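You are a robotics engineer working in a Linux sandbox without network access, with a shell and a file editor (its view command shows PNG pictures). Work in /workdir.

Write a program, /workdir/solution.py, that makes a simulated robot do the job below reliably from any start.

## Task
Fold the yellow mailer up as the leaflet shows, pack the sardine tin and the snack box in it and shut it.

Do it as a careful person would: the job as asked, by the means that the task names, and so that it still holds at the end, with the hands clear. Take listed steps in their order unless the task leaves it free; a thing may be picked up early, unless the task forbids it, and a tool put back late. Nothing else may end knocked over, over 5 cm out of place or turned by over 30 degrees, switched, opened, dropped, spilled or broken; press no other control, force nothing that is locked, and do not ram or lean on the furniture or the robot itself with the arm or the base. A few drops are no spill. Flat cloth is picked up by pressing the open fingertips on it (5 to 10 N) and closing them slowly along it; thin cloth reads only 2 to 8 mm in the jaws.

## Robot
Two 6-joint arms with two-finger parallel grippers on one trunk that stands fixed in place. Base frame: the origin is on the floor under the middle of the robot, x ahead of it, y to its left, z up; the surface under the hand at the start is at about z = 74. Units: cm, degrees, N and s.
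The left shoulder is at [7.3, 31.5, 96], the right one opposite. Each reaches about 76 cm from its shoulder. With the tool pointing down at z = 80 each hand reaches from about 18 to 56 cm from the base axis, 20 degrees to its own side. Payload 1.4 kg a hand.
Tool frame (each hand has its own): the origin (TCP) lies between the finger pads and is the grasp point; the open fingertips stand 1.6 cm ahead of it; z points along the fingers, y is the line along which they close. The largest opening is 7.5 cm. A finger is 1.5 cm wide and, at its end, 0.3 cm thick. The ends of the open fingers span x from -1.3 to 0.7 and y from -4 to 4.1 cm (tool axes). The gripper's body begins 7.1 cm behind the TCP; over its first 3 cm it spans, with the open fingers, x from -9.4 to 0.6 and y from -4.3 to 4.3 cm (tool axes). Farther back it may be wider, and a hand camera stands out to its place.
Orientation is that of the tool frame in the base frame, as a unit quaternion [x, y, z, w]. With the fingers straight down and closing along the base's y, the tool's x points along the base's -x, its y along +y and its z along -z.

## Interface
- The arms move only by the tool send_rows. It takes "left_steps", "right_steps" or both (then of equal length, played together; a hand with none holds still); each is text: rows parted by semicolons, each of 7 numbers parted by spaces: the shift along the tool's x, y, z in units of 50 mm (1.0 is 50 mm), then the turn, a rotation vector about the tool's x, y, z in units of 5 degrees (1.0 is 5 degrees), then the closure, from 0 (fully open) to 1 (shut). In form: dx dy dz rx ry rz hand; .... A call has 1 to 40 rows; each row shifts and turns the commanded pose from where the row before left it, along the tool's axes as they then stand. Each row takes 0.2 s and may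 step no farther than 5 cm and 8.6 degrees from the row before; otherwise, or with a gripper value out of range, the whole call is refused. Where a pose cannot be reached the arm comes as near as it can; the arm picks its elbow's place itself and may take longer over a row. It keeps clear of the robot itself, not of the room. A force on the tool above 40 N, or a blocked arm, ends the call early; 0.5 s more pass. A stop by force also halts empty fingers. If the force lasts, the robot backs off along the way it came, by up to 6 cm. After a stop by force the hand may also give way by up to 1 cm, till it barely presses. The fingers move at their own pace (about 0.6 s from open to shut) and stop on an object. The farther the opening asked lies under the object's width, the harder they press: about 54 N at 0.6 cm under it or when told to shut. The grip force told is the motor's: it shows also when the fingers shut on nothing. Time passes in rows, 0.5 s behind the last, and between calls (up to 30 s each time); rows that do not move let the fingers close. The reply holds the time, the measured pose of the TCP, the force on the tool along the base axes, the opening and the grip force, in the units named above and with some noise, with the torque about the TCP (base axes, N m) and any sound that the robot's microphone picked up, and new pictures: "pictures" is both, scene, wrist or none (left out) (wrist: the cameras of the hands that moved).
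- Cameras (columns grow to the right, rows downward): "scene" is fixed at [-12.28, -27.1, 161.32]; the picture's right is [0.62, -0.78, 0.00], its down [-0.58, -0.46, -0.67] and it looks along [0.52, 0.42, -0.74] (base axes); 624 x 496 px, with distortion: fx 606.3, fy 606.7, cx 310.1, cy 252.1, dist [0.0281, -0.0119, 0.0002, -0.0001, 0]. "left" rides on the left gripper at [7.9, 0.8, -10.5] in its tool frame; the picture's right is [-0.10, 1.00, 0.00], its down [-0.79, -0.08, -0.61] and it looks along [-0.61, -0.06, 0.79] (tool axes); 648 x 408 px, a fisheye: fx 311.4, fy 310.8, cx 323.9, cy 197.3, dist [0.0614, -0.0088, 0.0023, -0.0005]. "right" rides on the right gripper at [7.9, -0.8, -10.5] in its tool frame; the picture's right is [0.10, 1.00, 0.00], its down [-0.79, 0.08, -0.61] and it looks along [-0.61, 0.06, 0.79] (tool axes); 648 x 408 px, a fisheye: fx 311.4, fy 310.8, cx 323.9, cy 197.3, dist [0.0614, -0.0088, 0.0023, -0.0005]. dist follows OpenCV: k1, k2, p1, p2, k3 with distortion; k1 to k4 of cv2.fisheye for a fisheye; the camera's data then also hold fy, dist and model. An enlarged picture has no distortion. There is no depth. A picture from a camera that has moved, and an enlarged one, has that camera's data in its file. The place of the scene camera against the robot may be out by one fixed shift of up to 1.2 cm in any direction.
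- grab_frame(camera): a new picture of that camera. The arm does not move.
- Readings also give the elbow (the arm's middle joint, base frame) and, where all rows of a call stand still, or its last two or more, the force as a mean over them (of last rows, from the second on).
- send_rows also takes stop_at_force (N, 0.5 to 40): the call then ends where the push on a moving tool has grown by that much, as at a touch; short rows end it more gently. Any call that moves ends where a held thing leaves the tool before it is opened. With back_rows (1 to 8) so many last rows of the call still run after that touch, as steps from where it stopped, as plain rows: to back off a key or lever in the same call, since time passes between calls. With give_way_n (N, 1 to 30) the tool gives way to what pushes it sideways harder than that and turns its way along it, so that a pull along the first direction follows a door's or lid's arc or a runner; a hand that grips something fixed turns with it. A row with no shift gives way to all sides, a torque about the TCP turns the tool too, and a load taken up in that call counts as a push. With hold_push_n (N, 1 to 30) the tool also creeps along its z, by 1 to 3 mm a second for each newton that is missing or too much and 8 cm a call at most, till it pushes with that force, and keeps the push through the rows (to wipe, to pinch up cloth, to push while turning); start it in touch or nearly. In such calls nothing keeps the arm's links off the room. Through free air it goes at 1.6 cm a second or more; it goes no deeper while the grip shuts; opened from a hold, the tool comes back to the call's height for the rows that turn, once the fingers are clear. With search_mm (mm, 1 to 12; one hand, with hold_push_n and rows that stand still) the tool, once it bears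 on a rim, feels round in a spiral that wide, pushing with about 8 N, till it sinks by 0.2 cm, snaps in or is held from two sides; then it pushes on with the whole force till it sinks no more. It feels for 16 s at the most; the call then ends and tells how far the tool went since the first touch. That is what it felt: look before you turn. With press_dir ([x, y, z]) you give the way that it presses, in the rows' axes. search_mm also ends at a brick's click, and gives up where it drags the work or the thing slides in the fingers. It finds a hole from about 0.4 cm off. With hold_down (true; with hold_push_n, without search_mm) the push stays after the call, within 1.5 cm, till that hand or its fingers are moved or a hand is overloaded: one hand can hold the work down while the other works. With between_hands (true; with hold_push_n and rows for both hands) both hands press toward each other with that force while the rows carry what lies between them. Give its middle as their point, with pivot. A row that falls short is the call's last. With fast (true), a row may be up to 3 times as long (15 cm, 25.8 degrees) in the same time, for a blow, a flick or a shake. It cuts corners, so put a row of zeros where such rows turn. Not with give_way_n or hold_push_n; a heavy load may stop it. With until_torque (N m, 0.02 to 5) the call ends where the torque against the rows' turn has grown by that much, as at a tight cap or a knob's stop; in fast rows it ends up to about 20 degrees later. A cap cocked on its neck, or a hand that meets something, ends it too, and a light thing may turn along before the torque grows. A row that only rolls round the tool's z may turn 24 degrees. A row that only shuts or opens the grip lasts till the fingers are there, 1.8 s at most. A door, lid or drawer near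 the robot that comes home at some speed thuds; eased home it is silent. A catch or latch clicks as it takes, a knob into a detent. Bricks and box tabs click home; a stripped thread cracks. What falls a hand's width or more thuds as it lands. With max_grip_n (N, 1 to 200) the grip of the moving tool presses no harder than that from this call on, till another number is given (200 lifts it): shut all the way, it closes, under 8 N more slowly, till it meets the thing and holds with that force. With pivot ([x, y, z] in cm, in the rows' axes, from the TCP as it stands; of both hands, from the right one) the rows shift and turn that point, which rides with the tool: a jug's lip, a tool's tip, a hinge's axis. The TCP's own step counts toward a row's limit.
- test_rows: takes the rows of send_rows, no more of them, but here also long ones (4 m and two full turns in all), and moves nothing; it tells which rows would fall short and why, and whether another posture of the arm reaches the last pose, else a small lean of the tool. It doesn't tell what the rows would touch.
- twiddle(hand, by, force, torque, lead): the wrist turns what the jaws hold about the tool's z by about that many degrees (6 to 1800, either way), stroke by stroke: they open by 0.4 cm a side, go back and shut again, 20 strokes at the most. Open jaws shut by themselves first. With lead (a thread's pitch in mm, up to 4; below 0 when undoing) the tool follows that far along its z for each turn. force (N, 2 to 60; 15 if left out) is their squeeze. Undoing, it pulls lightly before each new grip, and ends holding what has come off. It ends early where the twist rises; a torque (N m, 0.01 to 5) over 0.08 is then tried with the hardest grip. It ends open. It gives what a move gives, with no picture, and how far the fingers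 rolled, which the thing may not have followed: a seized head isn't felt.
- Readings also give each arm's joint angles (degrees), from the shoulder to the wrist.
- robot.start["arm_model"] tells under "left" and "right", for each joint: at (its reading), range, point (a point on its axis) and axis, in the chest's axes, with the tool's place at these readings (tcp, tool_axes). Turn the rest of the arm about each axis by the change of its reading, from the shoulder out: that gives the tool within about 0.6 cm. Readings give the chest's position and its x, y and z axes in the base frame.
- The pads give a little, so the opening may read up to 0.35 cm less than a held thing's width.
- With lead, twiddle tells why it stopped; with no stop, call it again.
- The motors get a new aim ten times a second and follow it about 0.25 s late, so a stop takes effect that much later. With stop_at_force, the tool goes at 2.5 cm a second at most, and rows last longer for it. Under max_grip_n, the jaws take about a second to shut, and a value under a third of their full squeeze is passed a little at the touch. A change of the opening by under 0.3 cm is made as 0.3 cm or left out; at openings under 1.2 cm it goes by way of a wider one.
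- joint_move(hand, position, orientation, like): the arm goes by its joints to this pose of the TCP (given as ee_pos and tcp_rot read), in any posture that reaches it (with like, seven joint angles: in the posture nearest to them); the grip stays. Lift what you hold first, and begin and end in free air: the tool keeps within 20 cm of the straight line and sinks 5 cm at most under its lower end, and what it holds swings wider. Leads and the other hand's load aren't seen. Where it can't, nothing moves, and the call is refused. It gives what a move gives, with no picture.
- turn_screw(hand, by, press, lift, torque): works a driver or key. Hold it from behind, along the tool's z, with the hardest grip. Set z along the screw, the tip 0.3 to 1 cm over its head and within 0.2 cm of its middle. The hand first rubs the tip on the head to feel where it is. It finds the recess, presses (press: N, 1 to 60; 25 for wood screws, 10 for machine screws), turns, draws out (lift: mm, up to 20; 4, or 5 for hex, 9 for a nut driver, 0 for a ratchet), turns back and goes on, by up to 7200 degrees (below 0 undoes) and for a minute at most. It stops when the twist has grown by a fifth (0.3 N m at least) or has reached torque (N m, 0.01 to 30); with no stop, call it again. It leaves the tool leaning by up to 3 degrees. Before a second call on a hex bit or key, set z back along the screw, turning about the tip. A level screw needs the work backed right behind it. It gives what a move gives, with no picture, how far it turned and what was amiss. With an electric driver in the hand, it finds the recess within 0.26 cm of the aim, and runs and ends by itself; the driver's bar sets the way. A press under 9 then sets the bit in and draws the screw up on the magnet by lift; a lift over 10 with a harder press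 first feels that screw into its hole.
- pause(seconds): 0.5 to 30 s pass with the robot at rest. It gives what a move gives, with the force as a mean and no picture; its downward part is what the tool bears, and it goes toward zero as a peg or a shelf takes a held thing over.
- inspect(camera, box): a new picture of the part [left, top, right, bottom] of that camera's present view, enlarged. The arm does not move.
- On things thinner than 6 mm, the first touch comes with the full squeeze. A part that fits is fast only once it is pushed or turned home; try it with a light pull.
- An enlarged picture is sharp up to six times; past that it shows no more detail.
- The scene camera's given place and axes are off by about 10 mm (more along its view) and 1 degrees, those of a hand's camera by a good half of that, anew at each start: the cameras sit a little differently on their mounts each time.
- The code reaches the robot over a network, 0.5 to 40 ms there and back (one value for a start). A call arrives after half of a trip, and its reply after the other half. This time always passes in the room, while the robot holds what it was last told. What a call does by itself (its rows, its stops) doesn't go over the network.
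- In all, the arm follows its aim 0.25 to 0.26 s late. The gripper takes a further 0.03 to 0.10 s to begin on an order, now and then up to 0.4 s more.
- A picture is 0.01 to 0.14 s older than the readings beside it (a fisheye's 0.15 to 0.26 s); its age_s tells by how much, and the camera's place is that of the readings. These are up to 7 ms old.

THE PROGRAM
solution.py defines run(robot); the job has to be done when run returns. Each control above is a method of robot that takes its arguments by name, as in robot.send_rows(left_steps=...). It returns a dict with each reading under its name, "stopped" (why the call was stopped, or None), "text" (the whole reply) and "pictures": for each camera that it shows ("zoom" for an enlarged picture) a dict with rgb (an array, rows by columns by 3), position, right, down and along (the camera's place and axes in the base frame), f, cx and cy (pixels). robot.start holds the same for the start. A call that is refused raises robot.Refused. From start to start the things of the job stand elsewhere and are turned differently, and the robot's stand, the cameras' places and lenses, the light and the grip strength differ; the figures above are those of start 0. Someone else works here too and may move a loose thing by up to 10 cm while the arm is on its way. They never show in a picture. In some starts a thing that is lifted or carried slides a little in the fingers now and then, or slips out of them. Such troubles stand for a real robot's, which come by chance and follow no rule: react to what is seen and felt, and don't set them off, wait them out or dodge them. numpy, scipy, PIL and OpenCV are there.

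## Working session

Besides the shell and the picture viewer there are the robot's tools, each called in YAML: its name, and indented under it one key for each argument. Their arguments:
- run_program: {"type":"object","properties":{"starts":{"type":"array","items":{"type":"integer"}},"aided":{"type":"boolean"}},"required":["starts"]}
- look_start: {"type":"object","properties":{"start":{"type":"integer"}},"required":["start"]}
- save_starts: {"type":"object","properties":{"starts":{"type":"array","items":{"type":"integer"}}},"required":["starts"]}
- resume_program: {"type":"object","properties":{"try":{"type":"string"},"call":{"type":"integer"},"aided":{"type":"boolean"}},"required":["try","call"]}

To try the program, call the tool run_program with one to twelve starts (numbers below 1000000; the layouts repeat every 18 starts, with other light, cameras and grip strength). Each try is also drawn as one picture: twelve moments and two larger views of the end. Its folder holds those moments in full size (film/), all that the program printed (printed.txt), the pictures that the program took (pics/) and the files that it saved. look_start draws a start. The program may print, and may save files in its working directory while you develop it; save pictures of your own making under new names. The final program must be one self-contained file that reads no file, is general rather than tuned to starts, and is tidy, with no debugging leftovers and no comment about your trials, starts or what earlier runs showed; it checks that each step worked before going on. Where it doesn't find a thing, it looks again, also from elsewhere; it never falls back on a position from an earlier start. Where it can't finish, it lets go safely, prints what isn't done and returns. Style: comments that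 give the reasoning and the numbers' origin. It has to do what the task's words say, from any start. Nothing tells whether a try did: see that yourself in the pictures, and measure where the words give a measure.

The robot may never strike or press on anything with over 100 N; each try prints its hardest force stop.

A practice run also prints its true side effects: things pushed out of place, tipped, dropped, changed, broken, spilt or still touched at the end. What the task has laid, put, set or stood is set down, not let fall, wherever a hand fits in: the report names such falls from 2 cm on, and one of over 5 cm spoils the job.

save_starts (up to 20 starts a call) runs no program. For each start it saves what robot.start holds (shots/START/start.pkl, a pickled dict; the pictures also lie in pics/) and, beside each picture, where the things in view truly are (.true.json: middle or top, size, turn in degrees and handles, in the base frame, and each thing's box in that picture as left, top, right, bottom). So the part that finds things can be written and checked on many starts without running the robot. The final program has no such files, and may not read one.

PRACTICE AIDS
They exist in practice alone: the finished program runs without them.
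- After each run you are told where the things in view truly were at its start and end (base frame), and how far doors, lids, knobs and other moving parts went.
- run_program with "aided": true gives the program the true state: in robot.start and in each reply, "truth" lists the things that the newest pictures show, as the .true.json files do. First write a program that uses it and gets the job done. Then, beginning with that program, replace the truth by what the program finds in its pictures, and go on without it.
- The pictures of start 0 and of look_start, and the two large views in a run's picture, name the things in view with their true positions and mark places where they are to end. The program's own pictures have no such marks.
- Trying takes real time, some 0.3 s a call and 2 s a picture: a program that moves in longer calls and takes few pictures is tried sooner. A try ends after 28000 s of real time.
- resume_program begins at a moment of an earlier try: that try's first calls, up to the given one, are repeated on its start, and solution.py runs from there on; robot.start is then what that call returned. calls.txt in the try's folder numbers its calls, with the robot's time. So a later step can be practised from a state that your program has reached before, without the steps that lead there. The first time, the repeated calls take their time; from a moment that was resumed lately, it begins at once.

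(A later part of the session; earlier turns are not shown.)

```bash
cd /workdir; cat src/p3_vision.py src/p4_ways.py
```

```text
# ---------------------------------------------------------------- seeing

def camera_pose(picture):
    axes = np.array([picture["right"], picture["down"], picture["along"]]).T
    return pose(picture["position"], Rotation.from_matrix(axes).as_matrix())


# The bench as a map: x and y of its cells, 1 cm each.
MAP_X, MAP_Y = np.arange(-10.0, 96), np.arange(-75.0, 76)


class View:
    """A picture, the pose of its camera, and which of its pixels have which thing's colour."""

    def __init__(self, picture, arm=None):
        self.lens, self.arm = picture, arm
        self.camera, self.q = (arm.camera(), arm.q) if arm else (camera_pose(picture), None)
        self.blank = None       # the flat blank's frame as this camera saw it, and at which of its places
        self.rgb = cv2.GaussianBlur(picture["rgb"].astype(np.float32), (0, 0), 0.7)
        hue, saturation, value = np.moveaxis(cv2.cvtColor(self.rgb, cv2.COLOR_RGB2HSV), -1, 0)
        self.yellow = (hue > 33) & (hue < 68) & (saturation > 0.55) & (value > 40)
        self.green = (hue > 80) & (hue < 175) & (saturation > 0.1) & (saturation < 0.6) & (value > 45)
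        self.blue = ((hue > 200) & (hue < 240) & (value > 70)) * saturation
        self.red = (((hue < 13) | (hue > 340)) & (value > 30)) * saturation
        self.dark = (value < 85) & ~(self.yellow | self.green)          # a hand, mostly

    def project(self, points, camera=None):
        x, y, z = np.moveaxis(apply(inv(self.camera if camera is None else camera), points), -1, 0)
        k, r = self.lens.get("dist", np.zeros(5)), np.hypot(x, y) + 1e-9
        if self.lens.get("model") == "fisheye":
            t = np.arctan2(r, z)
            scale = t * np.polyval([k[3], k[2], k[1], k[0], 1], t * t) / r
        else:
            z = np.maximum(z, 0.7 * r)          # what lies far outside stays outside
            scale = np.polyval([k[1], k[0], 1], (r / z) ** 2) / z
        f = self.lens["f"]
        return np.stack([f * x * scale + self.lens["cx"], self.lens.get("fy", f) * y * scale + self.lens["cy"]], -1)

    def at(self, layer, points):
        """The layer's values where the points show; 0 outside the picture."""
        return self.at_pixels(layer, self.project(points))

    @staticmethod
    def at_pixels(layer, u):
        return map_coordinates(layer.astype(np.float32), [u[..., 1], u[..., 0]], order=1)

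    def from_above(self, layer, z=TABLE, xs=MAP_X, ys=MAP_Y):
        return self.at(layer, np.stack([*np.meshgrid(xs, ys, indexing="ij"), np.full((len(xs), len(ys)), z)], -1))


def footprint(frame, xs=MAP_X, ys=MAP_Y):
    """The cells that the flat blank covers."""
    return panel_at(apply(inv(frame), np.stack([*np.meshgrid(xs, ys, indexing="ij"), np.zeros((len(xs), len(ys)))], -1))) >= 0


def draw_panels():
    """The flat blank at 20 pixels a cm, each panel drawn with its number."""
    image = np.full((1400, 1400), -1, np.int16)
    for number, (*_, outline) in enumerate(PANELS.values()):
        cv2.fillPoly(image, [np.round(np.array(outline)[:, ::-1] * 20 + 700).astype(np.int32)], number)
    return image


def panel_at(points):
    i = np.clip(np.round(points[..., :2] * 20 + 700), 0, 1399).astype(int)
    return PANEL_IMAGE[i[..., 0], i[..., 1]]


def edge_samples():
    """Points every 0.6 cm along all panels' edges: panel's number, point, direction, outward direction."""
    found = []
    for number, (*_, outline) in enumerate(PANELS.values()):
        corners = np.c_[outline, np.zeros(len(outline))]
        sense = np.sign(np.cross(corners, np.roll(corners, -1, 0))[:, 2].sum())
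        for a, b in zip(corners, np.roll(corners, -1, 0)):
            along = (b - a) / length(b - a)
            for t in np.linspace(0, 1, int(length(b - a) / 0.6) + 2)[1:-1]:
                found.append((number, a + t * (b - a), along, sense * np.cross(along, [0, 0, 1])))
    return [np.array(column) for column in zip(*found)]


PANEL_IMAGE = draw_panels()
EDGE_PANEL, EDGE_POINT, EDGE_ALONG, EDGE_OUT = edge_samples()


def find_blank(views, near=None):
    """The flat blank's frame to 1 cm and 2 degrees: its shape is to be yellow, a band round it not."""
    seen = np.clip(sum(v.from_above(1.0 * v.yellow - v.green, TABLE + CARD) for v in views), -1, 1).astype(np.float32)
    cells, best = np.arange(-34.0, 35), (-np.inf,)
    for angle in np.arange(-180, 180, 4) if near is None else heading(near) + np.arange(-30, 31, 3):
        inside = footprint(flat(0, 0, angle), cells, cells).astype(np.float32)
        score = cv2.filter2D(seen, -1, 2 * inside - cv2.dilate(inside, np.ones((7, 7))), borderType=cv2.BORDER_CONSTANT)
        i, j = np.unravel_index(score.argmax(), score.shape)
        best = max(best, (score[i, j] / inside.sum(), MAP_X[i], MAP_Y[j], angle))
    return flat(*best[1:]) if best[0] > 0.4 else None


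class Item:
    """One of the goods. Both are 2 cm high; patch is the size of what has its colour, seen from above."""

    def __init__(self, name, colour, patch, width, grip, coloured_sides):
        self.name, self.colour, self.patch, self.width, self.grip = name, colour, patch, width, grip
        self.coloured_sides, self.frame = coloured_sides, None


def colour_patches(view, colour, z):
    """Outlines, seen from above at the height z, of what has the colour fully or, as under glare, faintly."""
    xs, ys = np.arange(12, 85, 0.15), np.arange(-65, 75, 0.15)
    strength = view.from_above(getattr(view, colour), z, xs, ys)
    for least in (0.33, 0.14):
        mask = cv2.morphologyEx((strength > least).astype(np.uint8), cv2.MORPH_OPEN, np.ones((3, 3)))
        for contour in cv2.findContours(cv2.morphologyEx(mask, cv2.MORPH_CLOSE, np.ones((9, 9))), cv2.RETR_EXTERNAL,
                                        cv2.CHAIN_APPROX_SIMPLE)[0]:
            j, i, columns, rows = cv2.boundingRect(contour)
            if 25 < cv2.contourArea(contour) * 0.15 ** 2 < 200 and (strength[i:i + rows, j:j + columns] > 0.33).mean() > 0.08:
                yield (cv2.convexHull(contour)[:, 0, ::-1] * 0.15 + [xs[0], ys[0]]).astype(np.float32)


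def find_item(view, item, level=0.0, expected=False):
    """The item's frame, with X along it, and by how many cm its size is off; None if it doesn't show whole."""
    eye, z, found = view.camera[:3, 3], TABLE + level + 2, []
    for shape in colour_patches(view, item.colour, z):
        if item.coloured_sides:         # the top is where the outline, laid on the top's and on the foot's level, overlaps
            foot = (eye[:2] + (shape - eye[:2]) * (eye[2] - z + 2) / (eye[2] - z)).astype(np.float32)
            area, shape = cv2.intersectConvexConvex(shape, foot)
            if area < 20:
                continue
        (x, y), (a, b), angle = cv2.minAreaRect(shape)
        frame = flat(x, y, angle if a > b else angle + 90, TABLE + level)
        off = max(abs(max(a, b) - item.patch[0]), abs(min(a, b) - item.patch[1]))
        if not (expected and length(item.frame[:2, 3] - [x, y]) < 4):
            # A can's side may have the same size and colour, but its lid, not the bench, shows behind it.
            around = [[7.2 * np.clip(1.5 * cosd(t), -1, 1), 4 * np.clip(1.5 * sind(t), -1, 1), 2] for t in range(0, 360, 9)]
            usual = view.green | view.yellow | view.dark | (getattr(view, item.colour) > 0.33)
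            off += 5 * (1 - view.at(usual, apply(frame, around)).mean())
        if off < 0.8 + 0.012 * length(eye - frame[:3, 3]) and length(eye[:2] - [x, y]) < 1.7 * (eye[2] - z):
            found.append((off, frame))
    return min(found, key=lambda f: f[0])[::-1] if found else None


def panel_frames(angles):
    placed = fold(angles)
    return np.array([placed[name] for name in PANELS])


def outline(frames, eye):
    """The edge samples that stand against the background as seen from the eye (mailer's frame)."""
    F = frames[EDGE_PANEL]
    along, out = (np.einsum("nij,nj->ni", F[:, :3, :3], v) for v in (EDGE_ALONG, EDGE_OUT))
    ray = np.einsum("nij,nj->ni", F[:, :3, :3], EDGE_POINT) + F[:, :3, 3] - eye
    facing = (ray * F[:, :3, 2]).sum(1) / length(ray)
    flat_points = EDGE_POINT + np.outer(facing < 0, [0, 0, CARD])        # on the face that is seen
    ray += F[:, :3, 2] * flat_points[:, 2:]
    side = np.cross(ray, along)
    side *= (np.sign((side * out).sum(1)) / length(side))[:, None]
    free = np.abs(facing) > 0.2
    for number, frame in enumerate(frames):
        start = apply(inv(frame), eye)
        for offset in (0.35, 0.8):
            d = (ray + offset * side) @ frame[:3, :3]
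            t = (CARD / 2 - start[2]) / (d[:, 2] + 1e-9)
            free &= (t < 0) | (panel_at(start + t[:, None] * d) != number)
    return EDGE_PANEL[free], flat_points[free], side[free]


def find_edges(view, pixels, normals, reach):
    """Where, within reach along each normal, the card's yellow ends against something that is no hand."""
    s = np.arange(-reach - 4, reach + 4.01, 0.5)
    line = pixels[:, None] + s[None, :, None] * normals[:, None]
    R, G, B = (map_coordinates(view.rgb[..., c], [line[..., 1], line[..., 0]], order=1, cval=np.nan) for c in range(3))
    yellow = np.minimum(R, G) - B
    inner, outer = np.s_[:, :-16], np.s_[:, 16:]
    drop = np.nan_to_num(yellow[:, 6:-10] - yellow[:, 10:-6]) * (yellow[inner] > 35) * (yellow[outer] < 0.35 * yellow[inner])
    drop *= (G[outer] > 0.45 * G[inner]) | (G[outer] > 1.15 * R[outer])
    k, i = np.clip(drop.argmax(1), 1, drop.shape[1] - 2), np.arange(len(pixels))
    a, b, c = drop[i, k - 1], drop[i, k], drop[i, k + 1]
    found = (b > 14) & (a > 0) & (c > 0) & (b >= a) & (b >= c)
    return pixels + (s[8:-8][k] + 0.25 * (a - c) / np.where(found, a - 2 * b + c - 1e-6, 1))[:, None] * normals, found


# count: how many of the outline's points lie on an edge in the picture; share: of all that are in sight.
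Fit = namedtuple("Fit", "frame angles count share")


def fit_outline(view, frame, angles, spread, loose, reaches):
    """Moves the mailer's frame and its loose creases till its outline lies on the picture's edges.

    spread (x, y, z, three turns) and loose {crease: degrees} tell how far off these may be."""
    x, spread = np.zeros(6 + len(loose)), np.r_[spread, list(loose.values())]

    def model(x):
        return frame @ twist(x[:6]), {**angles, **{name: angles[name] + d for name, d in zip(loose, x[6:])}}

    def show(x, panels, points, shift=0):
        moved, turned = model(x)
        F = panel_frames(turned)[panels]
        return view.project(apply(moved, np.einsum("nij,nj->ni", F[:, :3, :3], points) + F[:, :3, 3] + shift))

    for reach in reaches:
        moved, turned = model(x)
        panels, points, sides = outline(panel_frames(turned), apply(inv(moved), view.camera[:3, 3]))
        pixels = show(x, panels, points)
        normals = show(x, panels, points, 0.05 * sides) - pixels
        normals /= length(normals)[:, None]
        edges, found = find_edges(view, pixels, normals, reach)
        in_sight = np.minimum(*(view.at_pixels(~view.dark, pixels + k * normals) for k in (-4, 5))) > 0.5
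        panels, points, edges, normals = panels[found], points[found], edges[found], normals[found]
        soft = max(0.5, reach / 6)
        for _ in range(4):          # Gauss-Newton; points far off count less
            pixels = show(x, panels, points)
            miss = ((edges - pixels) * normals).sum(1)
            J = np.array([((show(x + 0.01 * e, panels, points) - pixels) * normals).sum(1) / 0.01 for e in np.eye(len(x))]).T
            weight = 1 / (1 + (miss / soft) ** 2) / (3 * soft) ** 2         # neighbouring points err together
            H = J.T @ (J * weight[:, None]) + np.diag(spread ** -2.0)
            x = x + np.linalg.solve(H, J.T @ (weight * miss) - x / spread ** 2)
    count = int((np.abs(miss) < 1.5).sum())
    return Fit(*model(x), count, count / max(1, (in_sight | found).sum()))


def find_fingertips(views, mount, opening):
    """Each open finger's end in the tool frame and in the picture. Of all the pictures only the fingers stay dark."""
    bright, tips = np.percentile([v.rgb[..., 1] for v in views], 75, axis=0).astype(np.float32), []
    for sign in (1, -1):
        point = np.array([0.65, sign * (opening / 2 + 0.1), 1.55])
        u, v = np.round(views[0].project(point, mount)).astype(int)
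        patch = cv2.resize(bright[v - 32:v + 40, u - 34:u + 34], None, fx=6, fy=6)
        blobs = cv2.connectedComponents((patch < (np.percentile(patch[-40:], 15) + np.median(patch[:60])) / 2).astype(np.uint8))[1]
        if blobs[-1].any():
            finger = blobs == np.bincount(blobs[-1][blobs[-1] > 0]).argmax()
            row = np.flatnonzero(finger.any(1))[0]
            column = np.nonzero(finger[row:row + 12])[1].mean()
            tips.append((point, np.array([u - 34 + (column + 0.5) / 6 - 0.5, v - 32 + row / 6 - 0.5])))
    return tips


def calibrate(arms, views, places):
    """Fits both arms to what their cameras saw of the blank, and gives the blank's places more exactly."""
    views = {arm: [view for view in views if view.arm is arm] for arm in arms}
    tips = {arm: find_fingertips(views[arm], arm.mount, 7.5) for arm in arms}
    weights = {view: weight_torques(*chain(arm.sign, view.q)) for arm in arms for view in views[arm]}

    def blanks(x):
        return [frame @ flat(*d, 0) for frame, d in zip(places, x[48:].reshape(-1, 3))]

    def misses(x):
        out, where = [0.1 * x[48:]], blanks(x)
        for arm, fit in zip(arms, x[:48].reshape(2, 24)):
            mount = arm.mount @ twist(fit[6:12])
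            for view in views[arm]:
                if view.blank:
                    D = inv(arm.model(view.q, weights[view], fit)) @ where[view.blank[1]] @ inv(mount @ view.blank[0])
                    out += [D[:3, 3] / 0.06, np.degrees(cv2.Rodrigues(D[:3, :3])[0].ravel()) / 0.15]
            out += [(fit - FIT_MEAN) / FIT_SPREAD] + [(views[arm][0].project(p, mount) - pixel) / 0.5 for p, pixel in tips[arm]]
        return np.concatenate(out)

    best = least_squares(misses, np.concatenate([arm.fit for arm in arms] + [np.zeros(3 * len(places))]),
                         loss="soft_l1", f_scale=3, max_nfev=15)
    for arm, fit in zip(arms, best.x[:48].reshape(2, 24)):
        arm.refit(fit)
        for view in views[arm]:
            view.camera = arm.model(view.q, weights[view], fit) @ arm.mount @ twist(fit[6:12])
    return blanks(best.x), best.fun


# ---------------------------------------------------------------- strokes
# All in the mailer's frame and for the left hand; the right hand's are their mirror images.

def across(lean=0.0, pitch=0.0):
    """Jaws closing along X. The wrist leans to the hand's own side and, by pitch, toward the lid."""
    return rot(y=pitch) @ rot(-lean) @ rot(z=-90) @ DOWN


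def along(lean=0.0, pitch=0.0):
    """The same with the jaws closing along Y."""
    return rot(-lean) @ rot(y=pitch) @ DOWN


def slanted(elevation, azimuth=0.0, spin=0.0):
    """Fingers coming in low from the side, the wrist swung toward the front by azimuth."""
    return rot(z=azimuth) @ along(90 - elevation) @ rot(z=-spin)


def finger(gap, side, x=0.1):
    """The inner edge of one finger's end. For across, side 1 is the finger nearer the lid."""
    return [x, side * gap / 2, 1.6]


def rolled(angle):
    """The floor tipped up about the back crease."""
    return about([HALF_X, 0, CARD / 2], rot(y=angle))


def heeled(angle):
    """The mailer tipped about the floor's edge on the hand's own side, which lifts the other side."""
    return about([0, 10.32, 0], rot(-angle))


def overlook(swing):
    """The camera looks at the whole mailer from 30 cm away, from the side and by swing from the front."""
    return way([1, 0, 5], rot(z=swing) @ across(28), 7.5, pt=[-2, 0, 20]).but(pt=TIP)


def beside():
    """High beside the mailer: the way from one stroke to the next leads through here."""
    return way([-2, 27, 14], rot(z=30) @ across(30), 3)


def pinch(pitch, x=-5.4, z=CARD, gap=7.5, press=0):
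    """One fingertip on the floor next to the front crease, the other beyond the front wall's edge."""
    return way([x, 3, z], across(0, pitch), gap, [0, 0, -press], finger(gap, 1))


def wall_grip(angle, gap=None, back=0.0):
    """The front wall between the pads. The hand leans to its own side to leave the middle free."""
    return way([-HALF_X, 4.2 + back * sind(42), 2.55 + back * cosd(42)], across(42), gap).moved(
        about([-HALF_X, 0, CARD / 2], rot(y=angle - 90)))


def lid_push(angle, r, y, off, elevation, azimuth):
    """Shut fingers behind the lid, r cm from the back crease."""
    return way(on_panel("back", {"back": angle}, HALF_X + r, y, off), slanted(elevation, azimuth), 0)


# They go in flat under the wing and stand up as the lid comes over; the last column is the
# angle to which the holding hand leans the front wall meanwhile, to keep out of the lid's way.
LID_PUSH = [(50, 15, 9.8, 1.5, 17, 0, 105), (75, 14.3, 8.8, 1, 20, 3, 105), (100, 13, 8, 0.7, 28, 6, 90),
            (115, 12, 7.5, 0.6, 40, 8, 75), (128, 11, 7.5, 0.5, 52, 10, 60), (138, 9.6, 7.5, 0.4, 58, 10, 50),
            (147, 8.5, 7.5, 0.3, 62, 10, 46)]


def back_ear_push(wall, angle, u, r, off, azimuth):
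    """Shut fingers on the back ear, u cm from its crease and r cm above the floor."""
    point = on_panel("left back ear", {"back": wall, "left back ear": angle}, HALF_X + r, 10 + u, off)
    return way(point, slanted(30, azimuth, 10), 0)


def front_ear_push(angle, u, off, azimuth):
    point = on_panel("left front ear", {"front": 90, "left front ear": angle}, -HALF_X - 3, 10 + u, off)
    return way(point, slanted(42, azimuth, -90), 0)


# A crease keeps a little over half of its greatest bend, so the ears go to 160 to stay at 90.
# The back ear is pushed low down, where the push doesn't bend its wall back.
BACK_EAR = [(0, 8, 1.5, 1.8, 2), (0, 4.2, 1.5, 1.8, 2), (30, 4.2, 1.5, 0.8, 10), (60, 4.2, 1.5, 0.6, 18),
            (90, 4.2, 1.4, 0.4, 25), (120, 4.2, 1.4, 0.3, 28), (145, 4.3, 1.4, 0.4, 30), (160, 4.4, 1.4, 0.5, 32)]
FRONT_EAR = [(0, 8, 1.6, 5), (0, 4, 1.6, 5), (30, 4.1, 0.6, 5), (60, 4.2, 0.6, 3), (90, 4.2, 0.6, 0),
             (120, 4.2, 0.5, -3), (145, 4.3, 0.4, -6), (160, 4.4, 0.3, -8)]


def side_push(outer, over, u, off, lean, gap, pitch, x):
    """The leading finger under the inner wall, u cm from its crease; over is the bend of both top creases."""
    top = min(0.72 * over, 92)
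    point = on_panel("left inner", {"left outer": outer, "left top": top, "left inner": over - top}, x, 17.31 + u, off)
    return way(point, along(lean, pitch), gap, [0, 0, -3 * (over > 80)], finger(gap, -1))


# The shut fingers raise the side; then they open, so that the trailing one stays outside the
# outer wall while the leading one draws the inner wall over and down.
SIDE_PUSH = [(20, 0, 4.4, 1.5, 55, 0, -22, 1), (40, 0, 4.5, 0.7, 55, 0, -28, 1.5), (65, 0, 4.6, 0.3, 52, 0, -38, 2.2),
             (92, 0, 4.6, 0.1, 46, 3, -45, 2.5), (90, 35, 4.6, 0.1, 40, 6, -45, 2.5), (90, 65, 4.6, 0, 32, 7, -45, 2.5),
             (90, 90, 4.6, 0, 25, 7.2, -45, 2.5), (90, 112, 4.7, 0, 18, 6.5, -45, 2.5),
             (90, 135, 4.9, 0, 10, 5, -45, 2.5), (90, 152, 5.2, 0, 3, 3.8, -45, 2.5)]


def side_grip(gap, z, y=9.9, press=0, pt=TIP):
    """The jaws astride the doubled side wall, so low that the palm lies just over its top."""
    return way([2.5, y, z], along(0, -45), gap).but(force=[0, 0, -press], pt=pt)


PALM = [0.6, 0, -7.1]


def wing_push(angle, u, off, gap, lid=0, push=0):
    """The finger nearer the front leads the wing round; the lid gives way by the angle lid meanwhile."""
    point = on_panel("left wing", {"back": 88.5, "lid": lid, "left wing": angle}, LID_CREASE + 5.2, 9.21 + u, off)
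    return way(point, across(72), gap, [-push * cosd(angle), -push * sind(angle), 0], finger(gap, -1))


WING_PUSH = [(0, 8, 1.6, 5), (0, 4, 1.6, 5), (20, 4.2, 0.3, 6, 13, 4), (45, 4.2, 0.3, 7, 16, 4), (70, 4.2, 0.3, 7.5, 11, 4),
             (95, 4.1, 0.3, 7.5, 3, 4), (120, 4, 0.2, 6.2, 0, 4), (145, 4, 0.1, 4.2, 0, 4)]


def wing_pinch(gap):
    """The wing and the lid between the pads."""
    return way([6.3, 5.2, 11.6], across(72), gap)


def backstop(push=0.0):
    """Shut fingers behind the back wall, so that the mailer can't slide away from the lid's hand."""
    return way([6.9, 1.2, 3.1], slanted(20), 0, [-push, 0, 0])


def lid_angles(lid, tuck=0):
    return {"back": 89.5, "lid": lid, "tuck": tuck}


def tuck_grip(angle, gap=None, back=0.0):
    """The tuck flap of the upright lid between the pads, turned to the angle."""
    lying = way([TUCK_CREASE + 3.3 + back * sind(35), 5.3 + back * cosd(35), CARD / 2], rot(y=90) @ across(55) @ rot(z=180), gap)
    return lying.moved(fold(lid_angles(0, angle))["tuck"]).but(torque=[0, -0.2 * angle / 80, 0])


def corner_pinch(lid, tuck, up=0, share=0.6, a=4.0, off=0.0):
    """The front fingertip on the tuck flap, the rear one on the lid a cm from their crease, or lifted by up.

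    The force is a share of what the two creases' moments (up to 0.22 N m) ask for."""
    u = 3.7
    p = on_panel("tuck", lid_angles(lid, tuck), TUCK_CREASE + u, -3, off)
    d = on_panel("lid", lid_angles(lid, tuck), TUCK_CREASE - a, -3, off) - p
    gap, turn = min(7.5, length(d)), lid + tuck
    normal = np.interp(tuck, [41, 80, 110], [0, 16, 22]) / u
    lengthwise = (np.interp(lid, [0, 20, 70], [0, 16, 22]) - normal * (u + 11.92 * cosd(tuck))) / (11.92 * sind(tuck))
    force = [-share * (normal * cosd(turn) + lengthwise * sind(turn)), 0, 0.7 * (lengthwise * cosd(turn) - normal * sind(turn))]
    return way(p, across(25, -np.degrees(np.arctan2(d[2], d[0])) - up), gap, force, finger(gap, -1, 0.6))


# First the front finger alone pushes, then both pinch the corner, which bends the flap far enough
# (105 degrees) for its end to pass inside the front wall.
CORNER = [(10, 45, 85), (20, 50, 70), (29, 55, 55), (35, 65, 40), (39, 80, 22), (42, 95, 8), (46, 105, 0, 0.5),
          (52, 107, 0, 0.3, 4.3), (58, 107, 0, 0.3, 4.6), (64, 107, 0, 0.3, 5), (69, 104, 0, 0.3, 5.5)]


def lid_drive(lid, x, z, gap, press):
    """The front fingertip waits at the rim while the hand pitches, so that the rear one takes the lid down."""
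    height = CARD / 2 - (x - HALF_X) * cosd(lid - 0.5) - (z - 6.44) * sind(lid - 0.5)
    pitch = np.degrees(np.arccos(np.clip(height / gap, -1, 1))) - lid
    return way([x, -3, z], across(25, pitch), gap, [0, 0, -press], finger(gap, -1, 0.6))


DRIVE = [(75, -5.6, 7, 6, 2), (81, -6.2, 6.9, 6.3, 3), (85, -6.8, 6.6, 7.2, 3), (89, -7, 6.3, 7.5, 3)]


def lid_press(x, press, z=6.6):
    """One fingertip on the shut lid."""
    return way([x, -3, z], across(0, -10), 7.5, [0, 0, -press], finger(7.5, 1))
```

```bash
cd /workdir; sed -n 1,330p src/p5_job.py
```

```text
# ---------------------------------------------------------------- the job

# Views of the blank that tell most about the arms: the tool's lean away from the shoulder, its
# lean to the outside, its roll, and the distance from the TCP to the blank.
FIRST_VIEWS = [(-10, 0, 0, 17), (-10, -20, -50, 15), (-25, 30, 50, 15), (-25, 0, 100, 15)]
SECOND_VIEWS = [(-10, -20, -100, 15), (-25, 0, -100, 15), (-10, 30, -50, 15), (-30, 50, 60, 20), (-40, 30, 100, 15),
                (-10, 0, 100, 15)]
LOOKOUTS = (38, 20, 56)         # y of a hand that looks over the bench; it sees 7 cm farther in best
CARRY = 2.6         # cm over the bench: just enough to pass over the other item
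# The hand's outermost points: the camera, the fingers' sloping backs, their outer sides and their ends.
HAND_CORNERS = np.array([[x, sign * y, z] for x, y, z in ((9.8, 1.5, -10.5), (9.8, 1.5, -13.5), (-9.4, 5, -5), (-4.6, 5, -2.7),
                                                          (0.7, 6.2, -5), (0, 4, 1.6)) for sign in (1, -1)])


class Job(Rig):

    def __init__(self, robot):
        super().__init__(robot)
        self.box = None                                 # the mailer's frame
        self.angles = dict.fromkeys(PANELS, 0.0)        # its creases
        self.holder = self.offset = None                # the arm that holds the front wall, and how exactly
        self.items = [Item("sardine tin", "blue", (9.9, 5.1), 5.6, 25, False), Item("snack box", "red", (11.5, 5.2), 5.2, 9, True)]
        self.free = self.room = None                    # where the bench is bare, and how far that reaches
        self.views, self.places = [], []                # pictures of the flat blank, and where it lay for them

    # ---- moving in the mailer's frame

    def other(self, arm):
        return self.right if arm is self.left else self.left

    def placed(self, plan):
        return {arm: [(w if arm.sign > 0 else w.mirrored()).moved(self.box) for w in (ways if isinstance(ways, list) else [ways])]
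                for arm, ways in plan.items()}

    def go(self, arm, ways, **options):
        return self.move(self.placed({arm: ways}), **options)

    def reach(self, arm, ways, **options):
        return self.settle(self.placed({arm: ways}), **options)

    def travel(self, arm, ways):
        self.fly(arm, self.placed({arm: ways})[arm])

    def wait(self, seconds):
        self.call("pause", seconds=seconds)

    def where(self, arm, point=TIP):
        """A point of the tool in the mailer's frame."""
        return apply(inv(self.box) @ arm.true(), point)

    def rest(self, *arms):
        """High and to its own side, out of the other arm's way."""
        for arm in arms:
            w = way([30, 38 * arm.sign, TABLE + 20], rot(z=-30 * arm.sign) @ DOWN, 7.5)
            if length(arm.aim.point - w.point) > 0.5:
                self.fly(arm, w)

    # ---- looking

    def look(self, arm):
        self.move({arm: arm.aim}, still=2)          # the picture is a quarter of a second old
        return View(self.call("grab_frame", camera=arm.name)["pictures"][arm.name], arm)

    def look_from_scene(self):
        return View(self.call("grab_frame", camera="scene")["pictures"]["scene"])

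    def viewpoint(self, arm, target, lean, aside, roll, distance):
        toward = np.degrees(np.arctan2(target[1] - 30 * arm.sign, target[0] - 6))
        R = rot(z=toward) @ rot(y=lean) @ rot(-aside * arm.sign) @ rot(z=roll * arm.sign) @ DOWN
        return way(target, R, 7.5, pt=[-4, 0, distance]).but(pt=TIP)

    def look_out(self, y):
        arm, w = self.left if y > 0 else self.right, way([42, abs(y), TABLE + 25], across(8), 7.5)
        self.rest(self.other(arm))
        self.fly(arm, w if y > 0 else w.mirrored())
        return self.look(arm)

    def search(self):
        pictures = self.robot.start["pictures"]
        self.views = [View(pictures["scene"])] + [View(pictures[arm.name], arm) for arm in self.arms]
        self.views += [self.look_out(38), self.look_out(-38)]
        self.rest(self.right)
        self.views.append(self.look_from_scene())
        self.box = find_blank(self.views)
        if self.box is None:
            raise Trouble("the mailer is not to be seen")

    def survey(self, viewpoints):
        """Both cameras look at the flat blank from several sides, to learn where the hands truly are."""
        self.places.append(self.box)
        for arm in self.arms:
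            for viewpoint in viewpoints:
                targets = [self.box[:3, 3] * (1 - t) + t * np.array([38, 5 * arm.sign, TABLE]) for t in (0, 0.4, 0.8)]
                ways = [w for w in (self.viewpoint(arm, p + [2, 0, 0], *viewpoint) for p in targets) if arm.margin(w) > 6]
                if not ways:
                    continue
                self.fly(arm, ways[0])
                view = self.look(arm)
                self.views.append(view)
                fit = fit_outline(view, self.box, {}, [3, 3, 3, 6, 6, 6], {}, (48, 24, 12, 6, 3))
                if fit.count >= 90:
                    view.blank = inv(view.camera) @ fit.frame, len(self.places) - 1
            self.rest(arm)
        self.places, self.misses = calibrate(self.arms, self.views, self.places)
        self.box = self.places[-1]

    def locate(self, arm, **loose):
        """Looks at the mailer, and corrects its frame and the angles of the loose creases."""
        w = overlook(np.interp(self.box[0, 3], [31, 39], [5, 35]))
        self.fly(arm, (w if arm.sign > 0 else w.mirrored()).moved(pose(self.box[:3, 3])))
        self.measure(self.look(arm), {name.replace("_", " "): spread for name, spread in loose.items()})
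        if self.holder:
            self.note_grip()

    # ---- holding and moving the mailer

    def farthest(self, turn):
        """The greatest x at which the flat blank, so turned, keeps 1.5 cm off what stands behind it."""
        return self.room["far"] - 1.5 - (EDGE_POINT @ rot(z=turn)[0]).max()

    def drag(self, x, y, turn):
        """A fingertip of each hand presses on a side wall of the flat blank, and together they slide it."""
        def touch(frame, arm, z=CARD, press=0):
            w = way([0, 0, z], rot(z=20) @ across(25), 0, [0, 0, -press], [0.65, 0, 1.6])
            return (w if arm.sign > 0 else w.mirrored()).moved(pose(apply(frame, [3, 13.5 * arm.sign, 0])))

        for arm in self.arms:
            self.fly(arm, touch(self.box, arm, 9))
        self.settle({arm: touch(self.box, arm, 1) for arm in self.arms})
        self.move({arm: touch(self.box, arm, press=5) for arm in self.arms}, step=0.2, still=1)
        places = np.linspace([*self.box[:2, 3], heading(self.box)], [x, y, turn], 2 + int(abs(turn - heading(self.box)) / 8))
        track = [flat(min(x, self.farthest(turn)), y, turn) for x, y, turn in places[1:]]
        plan = {arm: [arm.aim] + [touch(frame, arm, press=5) for frame in track] for arm in self.arms}
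        for ways in plan.values():      # each hand also pulls against the bench's friction, some 0.6 of its push
            for a, b in zip(ways, ways[1:]):
                b.force += 3 * (b.point - a.point) / max(0.3, length(b.point - a.point))
        self.settle(plan, step=0.8, within=0.5)
        self.box = track[-1]
        self.move({arm: [touch(self.box, arm), touch(self.box, arm, 9)] for arm in self.arms})
        self.rest(*self.arms)

    def bring(self, x, y, turn):
        """Drags the blank till it lies there; the fingers may slip on it."""
        goal = min(x, self.farthest(turn)), y
        for _ in range(4):
            self.drag(*goal, turn)
            self.locate(self.right, **{"front": 4} if self.angles["front"] > 5 else {})
            self.rest(self.right)
            if length(self.box[:2, 3] - goal) < 1.8 and abs(heading(self.box) - turn) < 7:
                return
        raise Trouble("the blank doesn't follow the fingers")

    def implied(self):
        """The mailer's frame as the holding hand's pose implies it."""
        grip = wall_grip(self.angles["front"]) if self.holder.sign > 0 else wall_grip(self.angles["front"]).mirrored()
        frame, crease = self.holder.true() @ inv(grip.T), [-HALF_X, grip.point[1], CARD / 2]
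        turn = np.degrees(np.arctan2(-frame[0, 1], frame[1, 1]))
        return flat(*(apply(frame, crease) - rot(z=turn) @ crease)[:2], turn)

    def note_grip(self):
        self.offset = inv(self.box) @ self.implied()

    def follow(self):
        self.box = self.implied() @ inv(self.offset)

    def held(self, angle=90, motion=np.eye(4)):
        """The holding hand's way for the front wall at this angle and the mailer so moved."""
        self.angles["front"] = angle
        return wall_grip(angle).moved(motion @ (self.offset if self.holder.sign > 0 else MIRROR @ self.offset @ MIRROR))

    def take_hold(self, arm):
        gap = 3 if self.angles["front"] > 85 else 7.5
        angle = min(90, self.angles["front"] + 15)
        over = wall_grip(angle, gap).moved(about([-HALF_X, 0, 0], rot(y=angle - 90)) @ pose([0, 0, 6]) @ about([-HALF_X, 0, 0], rot(y=90 - angle)))
        self.travel(arm, [over.moved(pose([0, 3, 6])), over])
        self.reach(arm, wall_grip(angle, gap), step=2)
        self.jaws(arm, 0)
        if not 0.1 < arm.opening < 0.5:
            raise Trouble("the front wall is not between the fingers")
        self.holder, self.angles["front"] = arm, angle
        self.note_grip()

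    def let_go(self):
        arm = self.holder
        self.reach(arm, self.held())
        self.follow()
        self.jaws(arm, 2.8)
        self.holder = None
        self.go(arm, wall_grip(90, back=12))

    def carry(self, x, y, turn, angle=90):
        lifted = self.held(angle, pose([0, 0, 0.4]))
        self.go(self.holder, lifted)
        self.box = flat(x, y, turn)
        self.go(self.holder, lifted, step=1, turn=2)
        self.reach(self.holder, self.held(angle))
        self.follow()

    def work_place(self, arm):
        """The mailer's y at which the arm has room to come in low from its side."""
        return min(-2, self.room["left"] - 42) if arm is self.left else max(2, self.room["right"] + 39)

    # ---- folding

    def raise_front_wall(self):
        """A flat wall can't be got under. So the jaws span it from crease to edge and tip it up, a little more each time."""
        arm = self.left
        for _ in range(10):
            self.locate(self.right, front=12)
            self.rest(self.right)
            if self.angles["front"] > 52:
                return
            tip = 28 if self.angles["front"] < 5 else 48
            self.travel(arm, pinch(-4.5, z=9))
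            self.reach(arm, pinch(-4.5, z=1))
            self.go(arm, pinch(-4.5, press=25), step=0.1)
            self.jaws(arm, 2, 12)
            gap = arm.opening
            x = self.where(arm, pinch(0, gap=gap).pt)[0]
            self.go(arm, pinch(tip, x, gap=gap, press=25 - tip / 5).but(gap=2), turn=3)
            self.wait(4)
            self.angles["front"] = 0.55 * self.angles["front"] + (12 if tip < 40 else 24 if gap > 5.5 else 48)
            self.go(arm, [pinch(0, x, press=10), pinch(0, z=0.8)], max_grip_n=200)
            self.travel(arm, pinch(0, z=9))
            self.rest(arm)
        raise Trouble("the front wall stays down")

    def break_back_crease(self):
        """One hand pins the back wall while the other tips the floor up; laid down again, the lid stands off the bench."""
        arm = self.other(self.holder)
        pin = way([9.7, 6.5, CARD], across(25), 0)
        self.travel(arm, [beside(), pin.moved(pose([0, 6, 10]))])
        self.reach(arm, pin.moved(pose([0, 0, 1])))
        self.go(arm, pin.but(force=[0, 0, -16]), step=0.15)
        # The front wall leans outward meanwhile, which keeps its hand off the other one.
        ways = [self.held(wall, rolled(floor)) for floor, wall in ((12, 78), (25, 66), (40, 56), (55, 48), (70, 44))]
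        self.go(self.holder, ways, step=1.5, turn=3)
        self.wait(8)
        self.go(self.holder, ways[3:1:-1], step=1.5, turn=3)
        self.go(arm, [pin, pin.moved(pose([-1, 13, 11]))])
        self.go(self.holder, ways[1::-1], step=1.5, turn=3)
        self.reach(self.holder, self.held())
        self.follow()
        self.angles["back"] = 28

    def raise_back_wall(self):
        """The lid is pushed over to 145 degrees and kept there, so that the back wall stays nearly upright."""
        arm, start = self.other(self.holder), self.angles["back"] + 2
        entry = [lid_push(start, 15, y, 2.2, 16, 0) for y in (17.5, 10.5)]
        self.travel(arm, [beside(), entry[0].moved(pose([-3, 3, 6]))])
        self.reach(arm, entry[0])
        self.go(arm, entry[1], step=1.5)
        rows = [row for row in LID_PUSH if row[0] > start + 10]
        last = lid_push(149, 8.3, 7.5, 0, 62, 10).but(force=[-1.5, 0, -3])
        self.move(self.placed({arm: [lid_push(*row[:6]) for row in rows] + [last],
                               self.holder: [self.held(row[6]) for row in rows]}), step=1.5, turn=4)
        self.wait(20)
        rows = LID_PUSH[-2:0:-1]
        self.move(self.placed({arm: [lid_push(*row[:6]) for row in rows],
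                               self.holder: [self.held(min(90, row[6])) for row in rows]}), step=2)
        self.go(arm, lid_push(75, 14.3, 20, 1, 20, 3))
        self.reach(self.holder, self.held())
        self.follow()
        self.angles["back"] = 82
        self.travel(arm, beside())

    def fold_ears(self, arm):
        self.travel(arm, [beside(), way([-8, 19, 6], slanted(42, 5, -90), 0)])
        ways = [front_ear_push(*row) for row in FRONT_EAR]
        self.reach(arm, ways[0])
        self.go(arm, ways[1:], step=1.5, still=12)
        self.go(arm, ways[-2:3:-1] + [way([-1, 14, 5], slanted(42, 0, -90))], step=2)
        self.angles[arm.name + " front ear"] = 88
        self.follow()
        self.travel(arm, [way([-1, 20, 9], slanted(42, 0, -60)), way([9, 22, 7], slanted(30, 2, 10))])
        ways = [back_ear_push(self.angles["back"], *row) for row in BACK_EAR]
        self.reach(arm, ways[0])
        self.go(arm, ways[1:], step=1.5, still=12)
        self.go(arm, ways[-2:3:-1] + [way([0, 14, 4], slanted(30, 20, 10)), way([2, 19, 5], slanted(28, 8, 5))], step=2)
        self.angles[arm.name + " back ear"] = 88
        self.follow()

    def straighten_back_wall(self, arm):
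        """An ear can't be rolled in while its wall leans by more than 8 degrees."""
        ways = [way([x, y, 3.5], slanted(24), 0) for x, y in ((9.5, 18), (9.5, 8.5), (6.5, 8.5))]
        self.go(arm, ways[:2])
        self.go(arm, ways[2].but(force=[-3, 0, 0]), step=0.5)
        self.wait(5)
        self.go(arm, ways[1::-1])
        self.angles["back"] = 84
        self.follow()

    def roll_side(self, arm):
        self.travel(arm, way([1, 27, 6], along(58, -22), 0))
        self.go(self.holder, self.held(90, heeled(10)), step=1, turn=2)
        self.reach(arm, way([1, 26, 1.2], along(58, -22)))
        self.go(arm, way([1, 21.8, 1.2], along(58, -22)))
        ways = [side_push(*row) for row in SIDE_PUSH]
        self.move(self.placed({arm: ways[0], self.holder: self.held()}), step=1, turn=2)
        for w in ways[1:]:
            self.go(arm, w, step=1.5)
        self.reach(arm, side_grip(3.2, 1.2, 9.3, press=3), step=0.7, within=0.5, tries=2)
        self.go(arm, side_grip(0, 1.2), still=2, max_grip_n=200)
        if arm.opening > 1.0:
            raise Trouble(f"the {arm.name} wall doesn't fold double")
        # A light grip guides the inner wall down while the palm presses its tabs into their slots.
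        self.jaws(arm, 0, 10)
        heard = "".join(self.go(arm, side_grip(0, 0.8, press=press, pt=PALM), step=0.3, still=2) for press in (12, 20, 28))
        self.go(arm, side_grip(0, 1.6), step=0.5)
        self.jaws(arm, 3)
        self.go(arm, side_grip(3, 9).moved(pose([-2.5, 0, 0])))
        self.angles.update({f"{arm.name} {name}": 90 for name in ("front ear", "back ear", "outer", "top", "inner")}, back=88.5)
        self.follow()
        self.travel(arm, beside())
        return heard.count("click")

    def fold_wing(self, arm):
        aside = way([2, 22, 12], across(65), 5)
        self.travel(arm, [beside(), aside])
        ways = [wing_push(*row) for row in WING_PUSH]
        self.reach(arm, ways[0])
        self.go(arm, ways[1:], step=1.5)
        self.go(arm, wing_pinch(3.2), step=1, still=1)
        self.jaws(arm, 1.7, 20)
        self.wait(4)
        self.go(arm, [wing_push(*row[:4]) for row in WING_PUSH[:4:-1]] + [wing_push(60, 5, 0.6, 7.5), aside], step=1.5, max_grip_n=200)
        self.angles[arm.name + " wing"] = 93
        self.follow()
```

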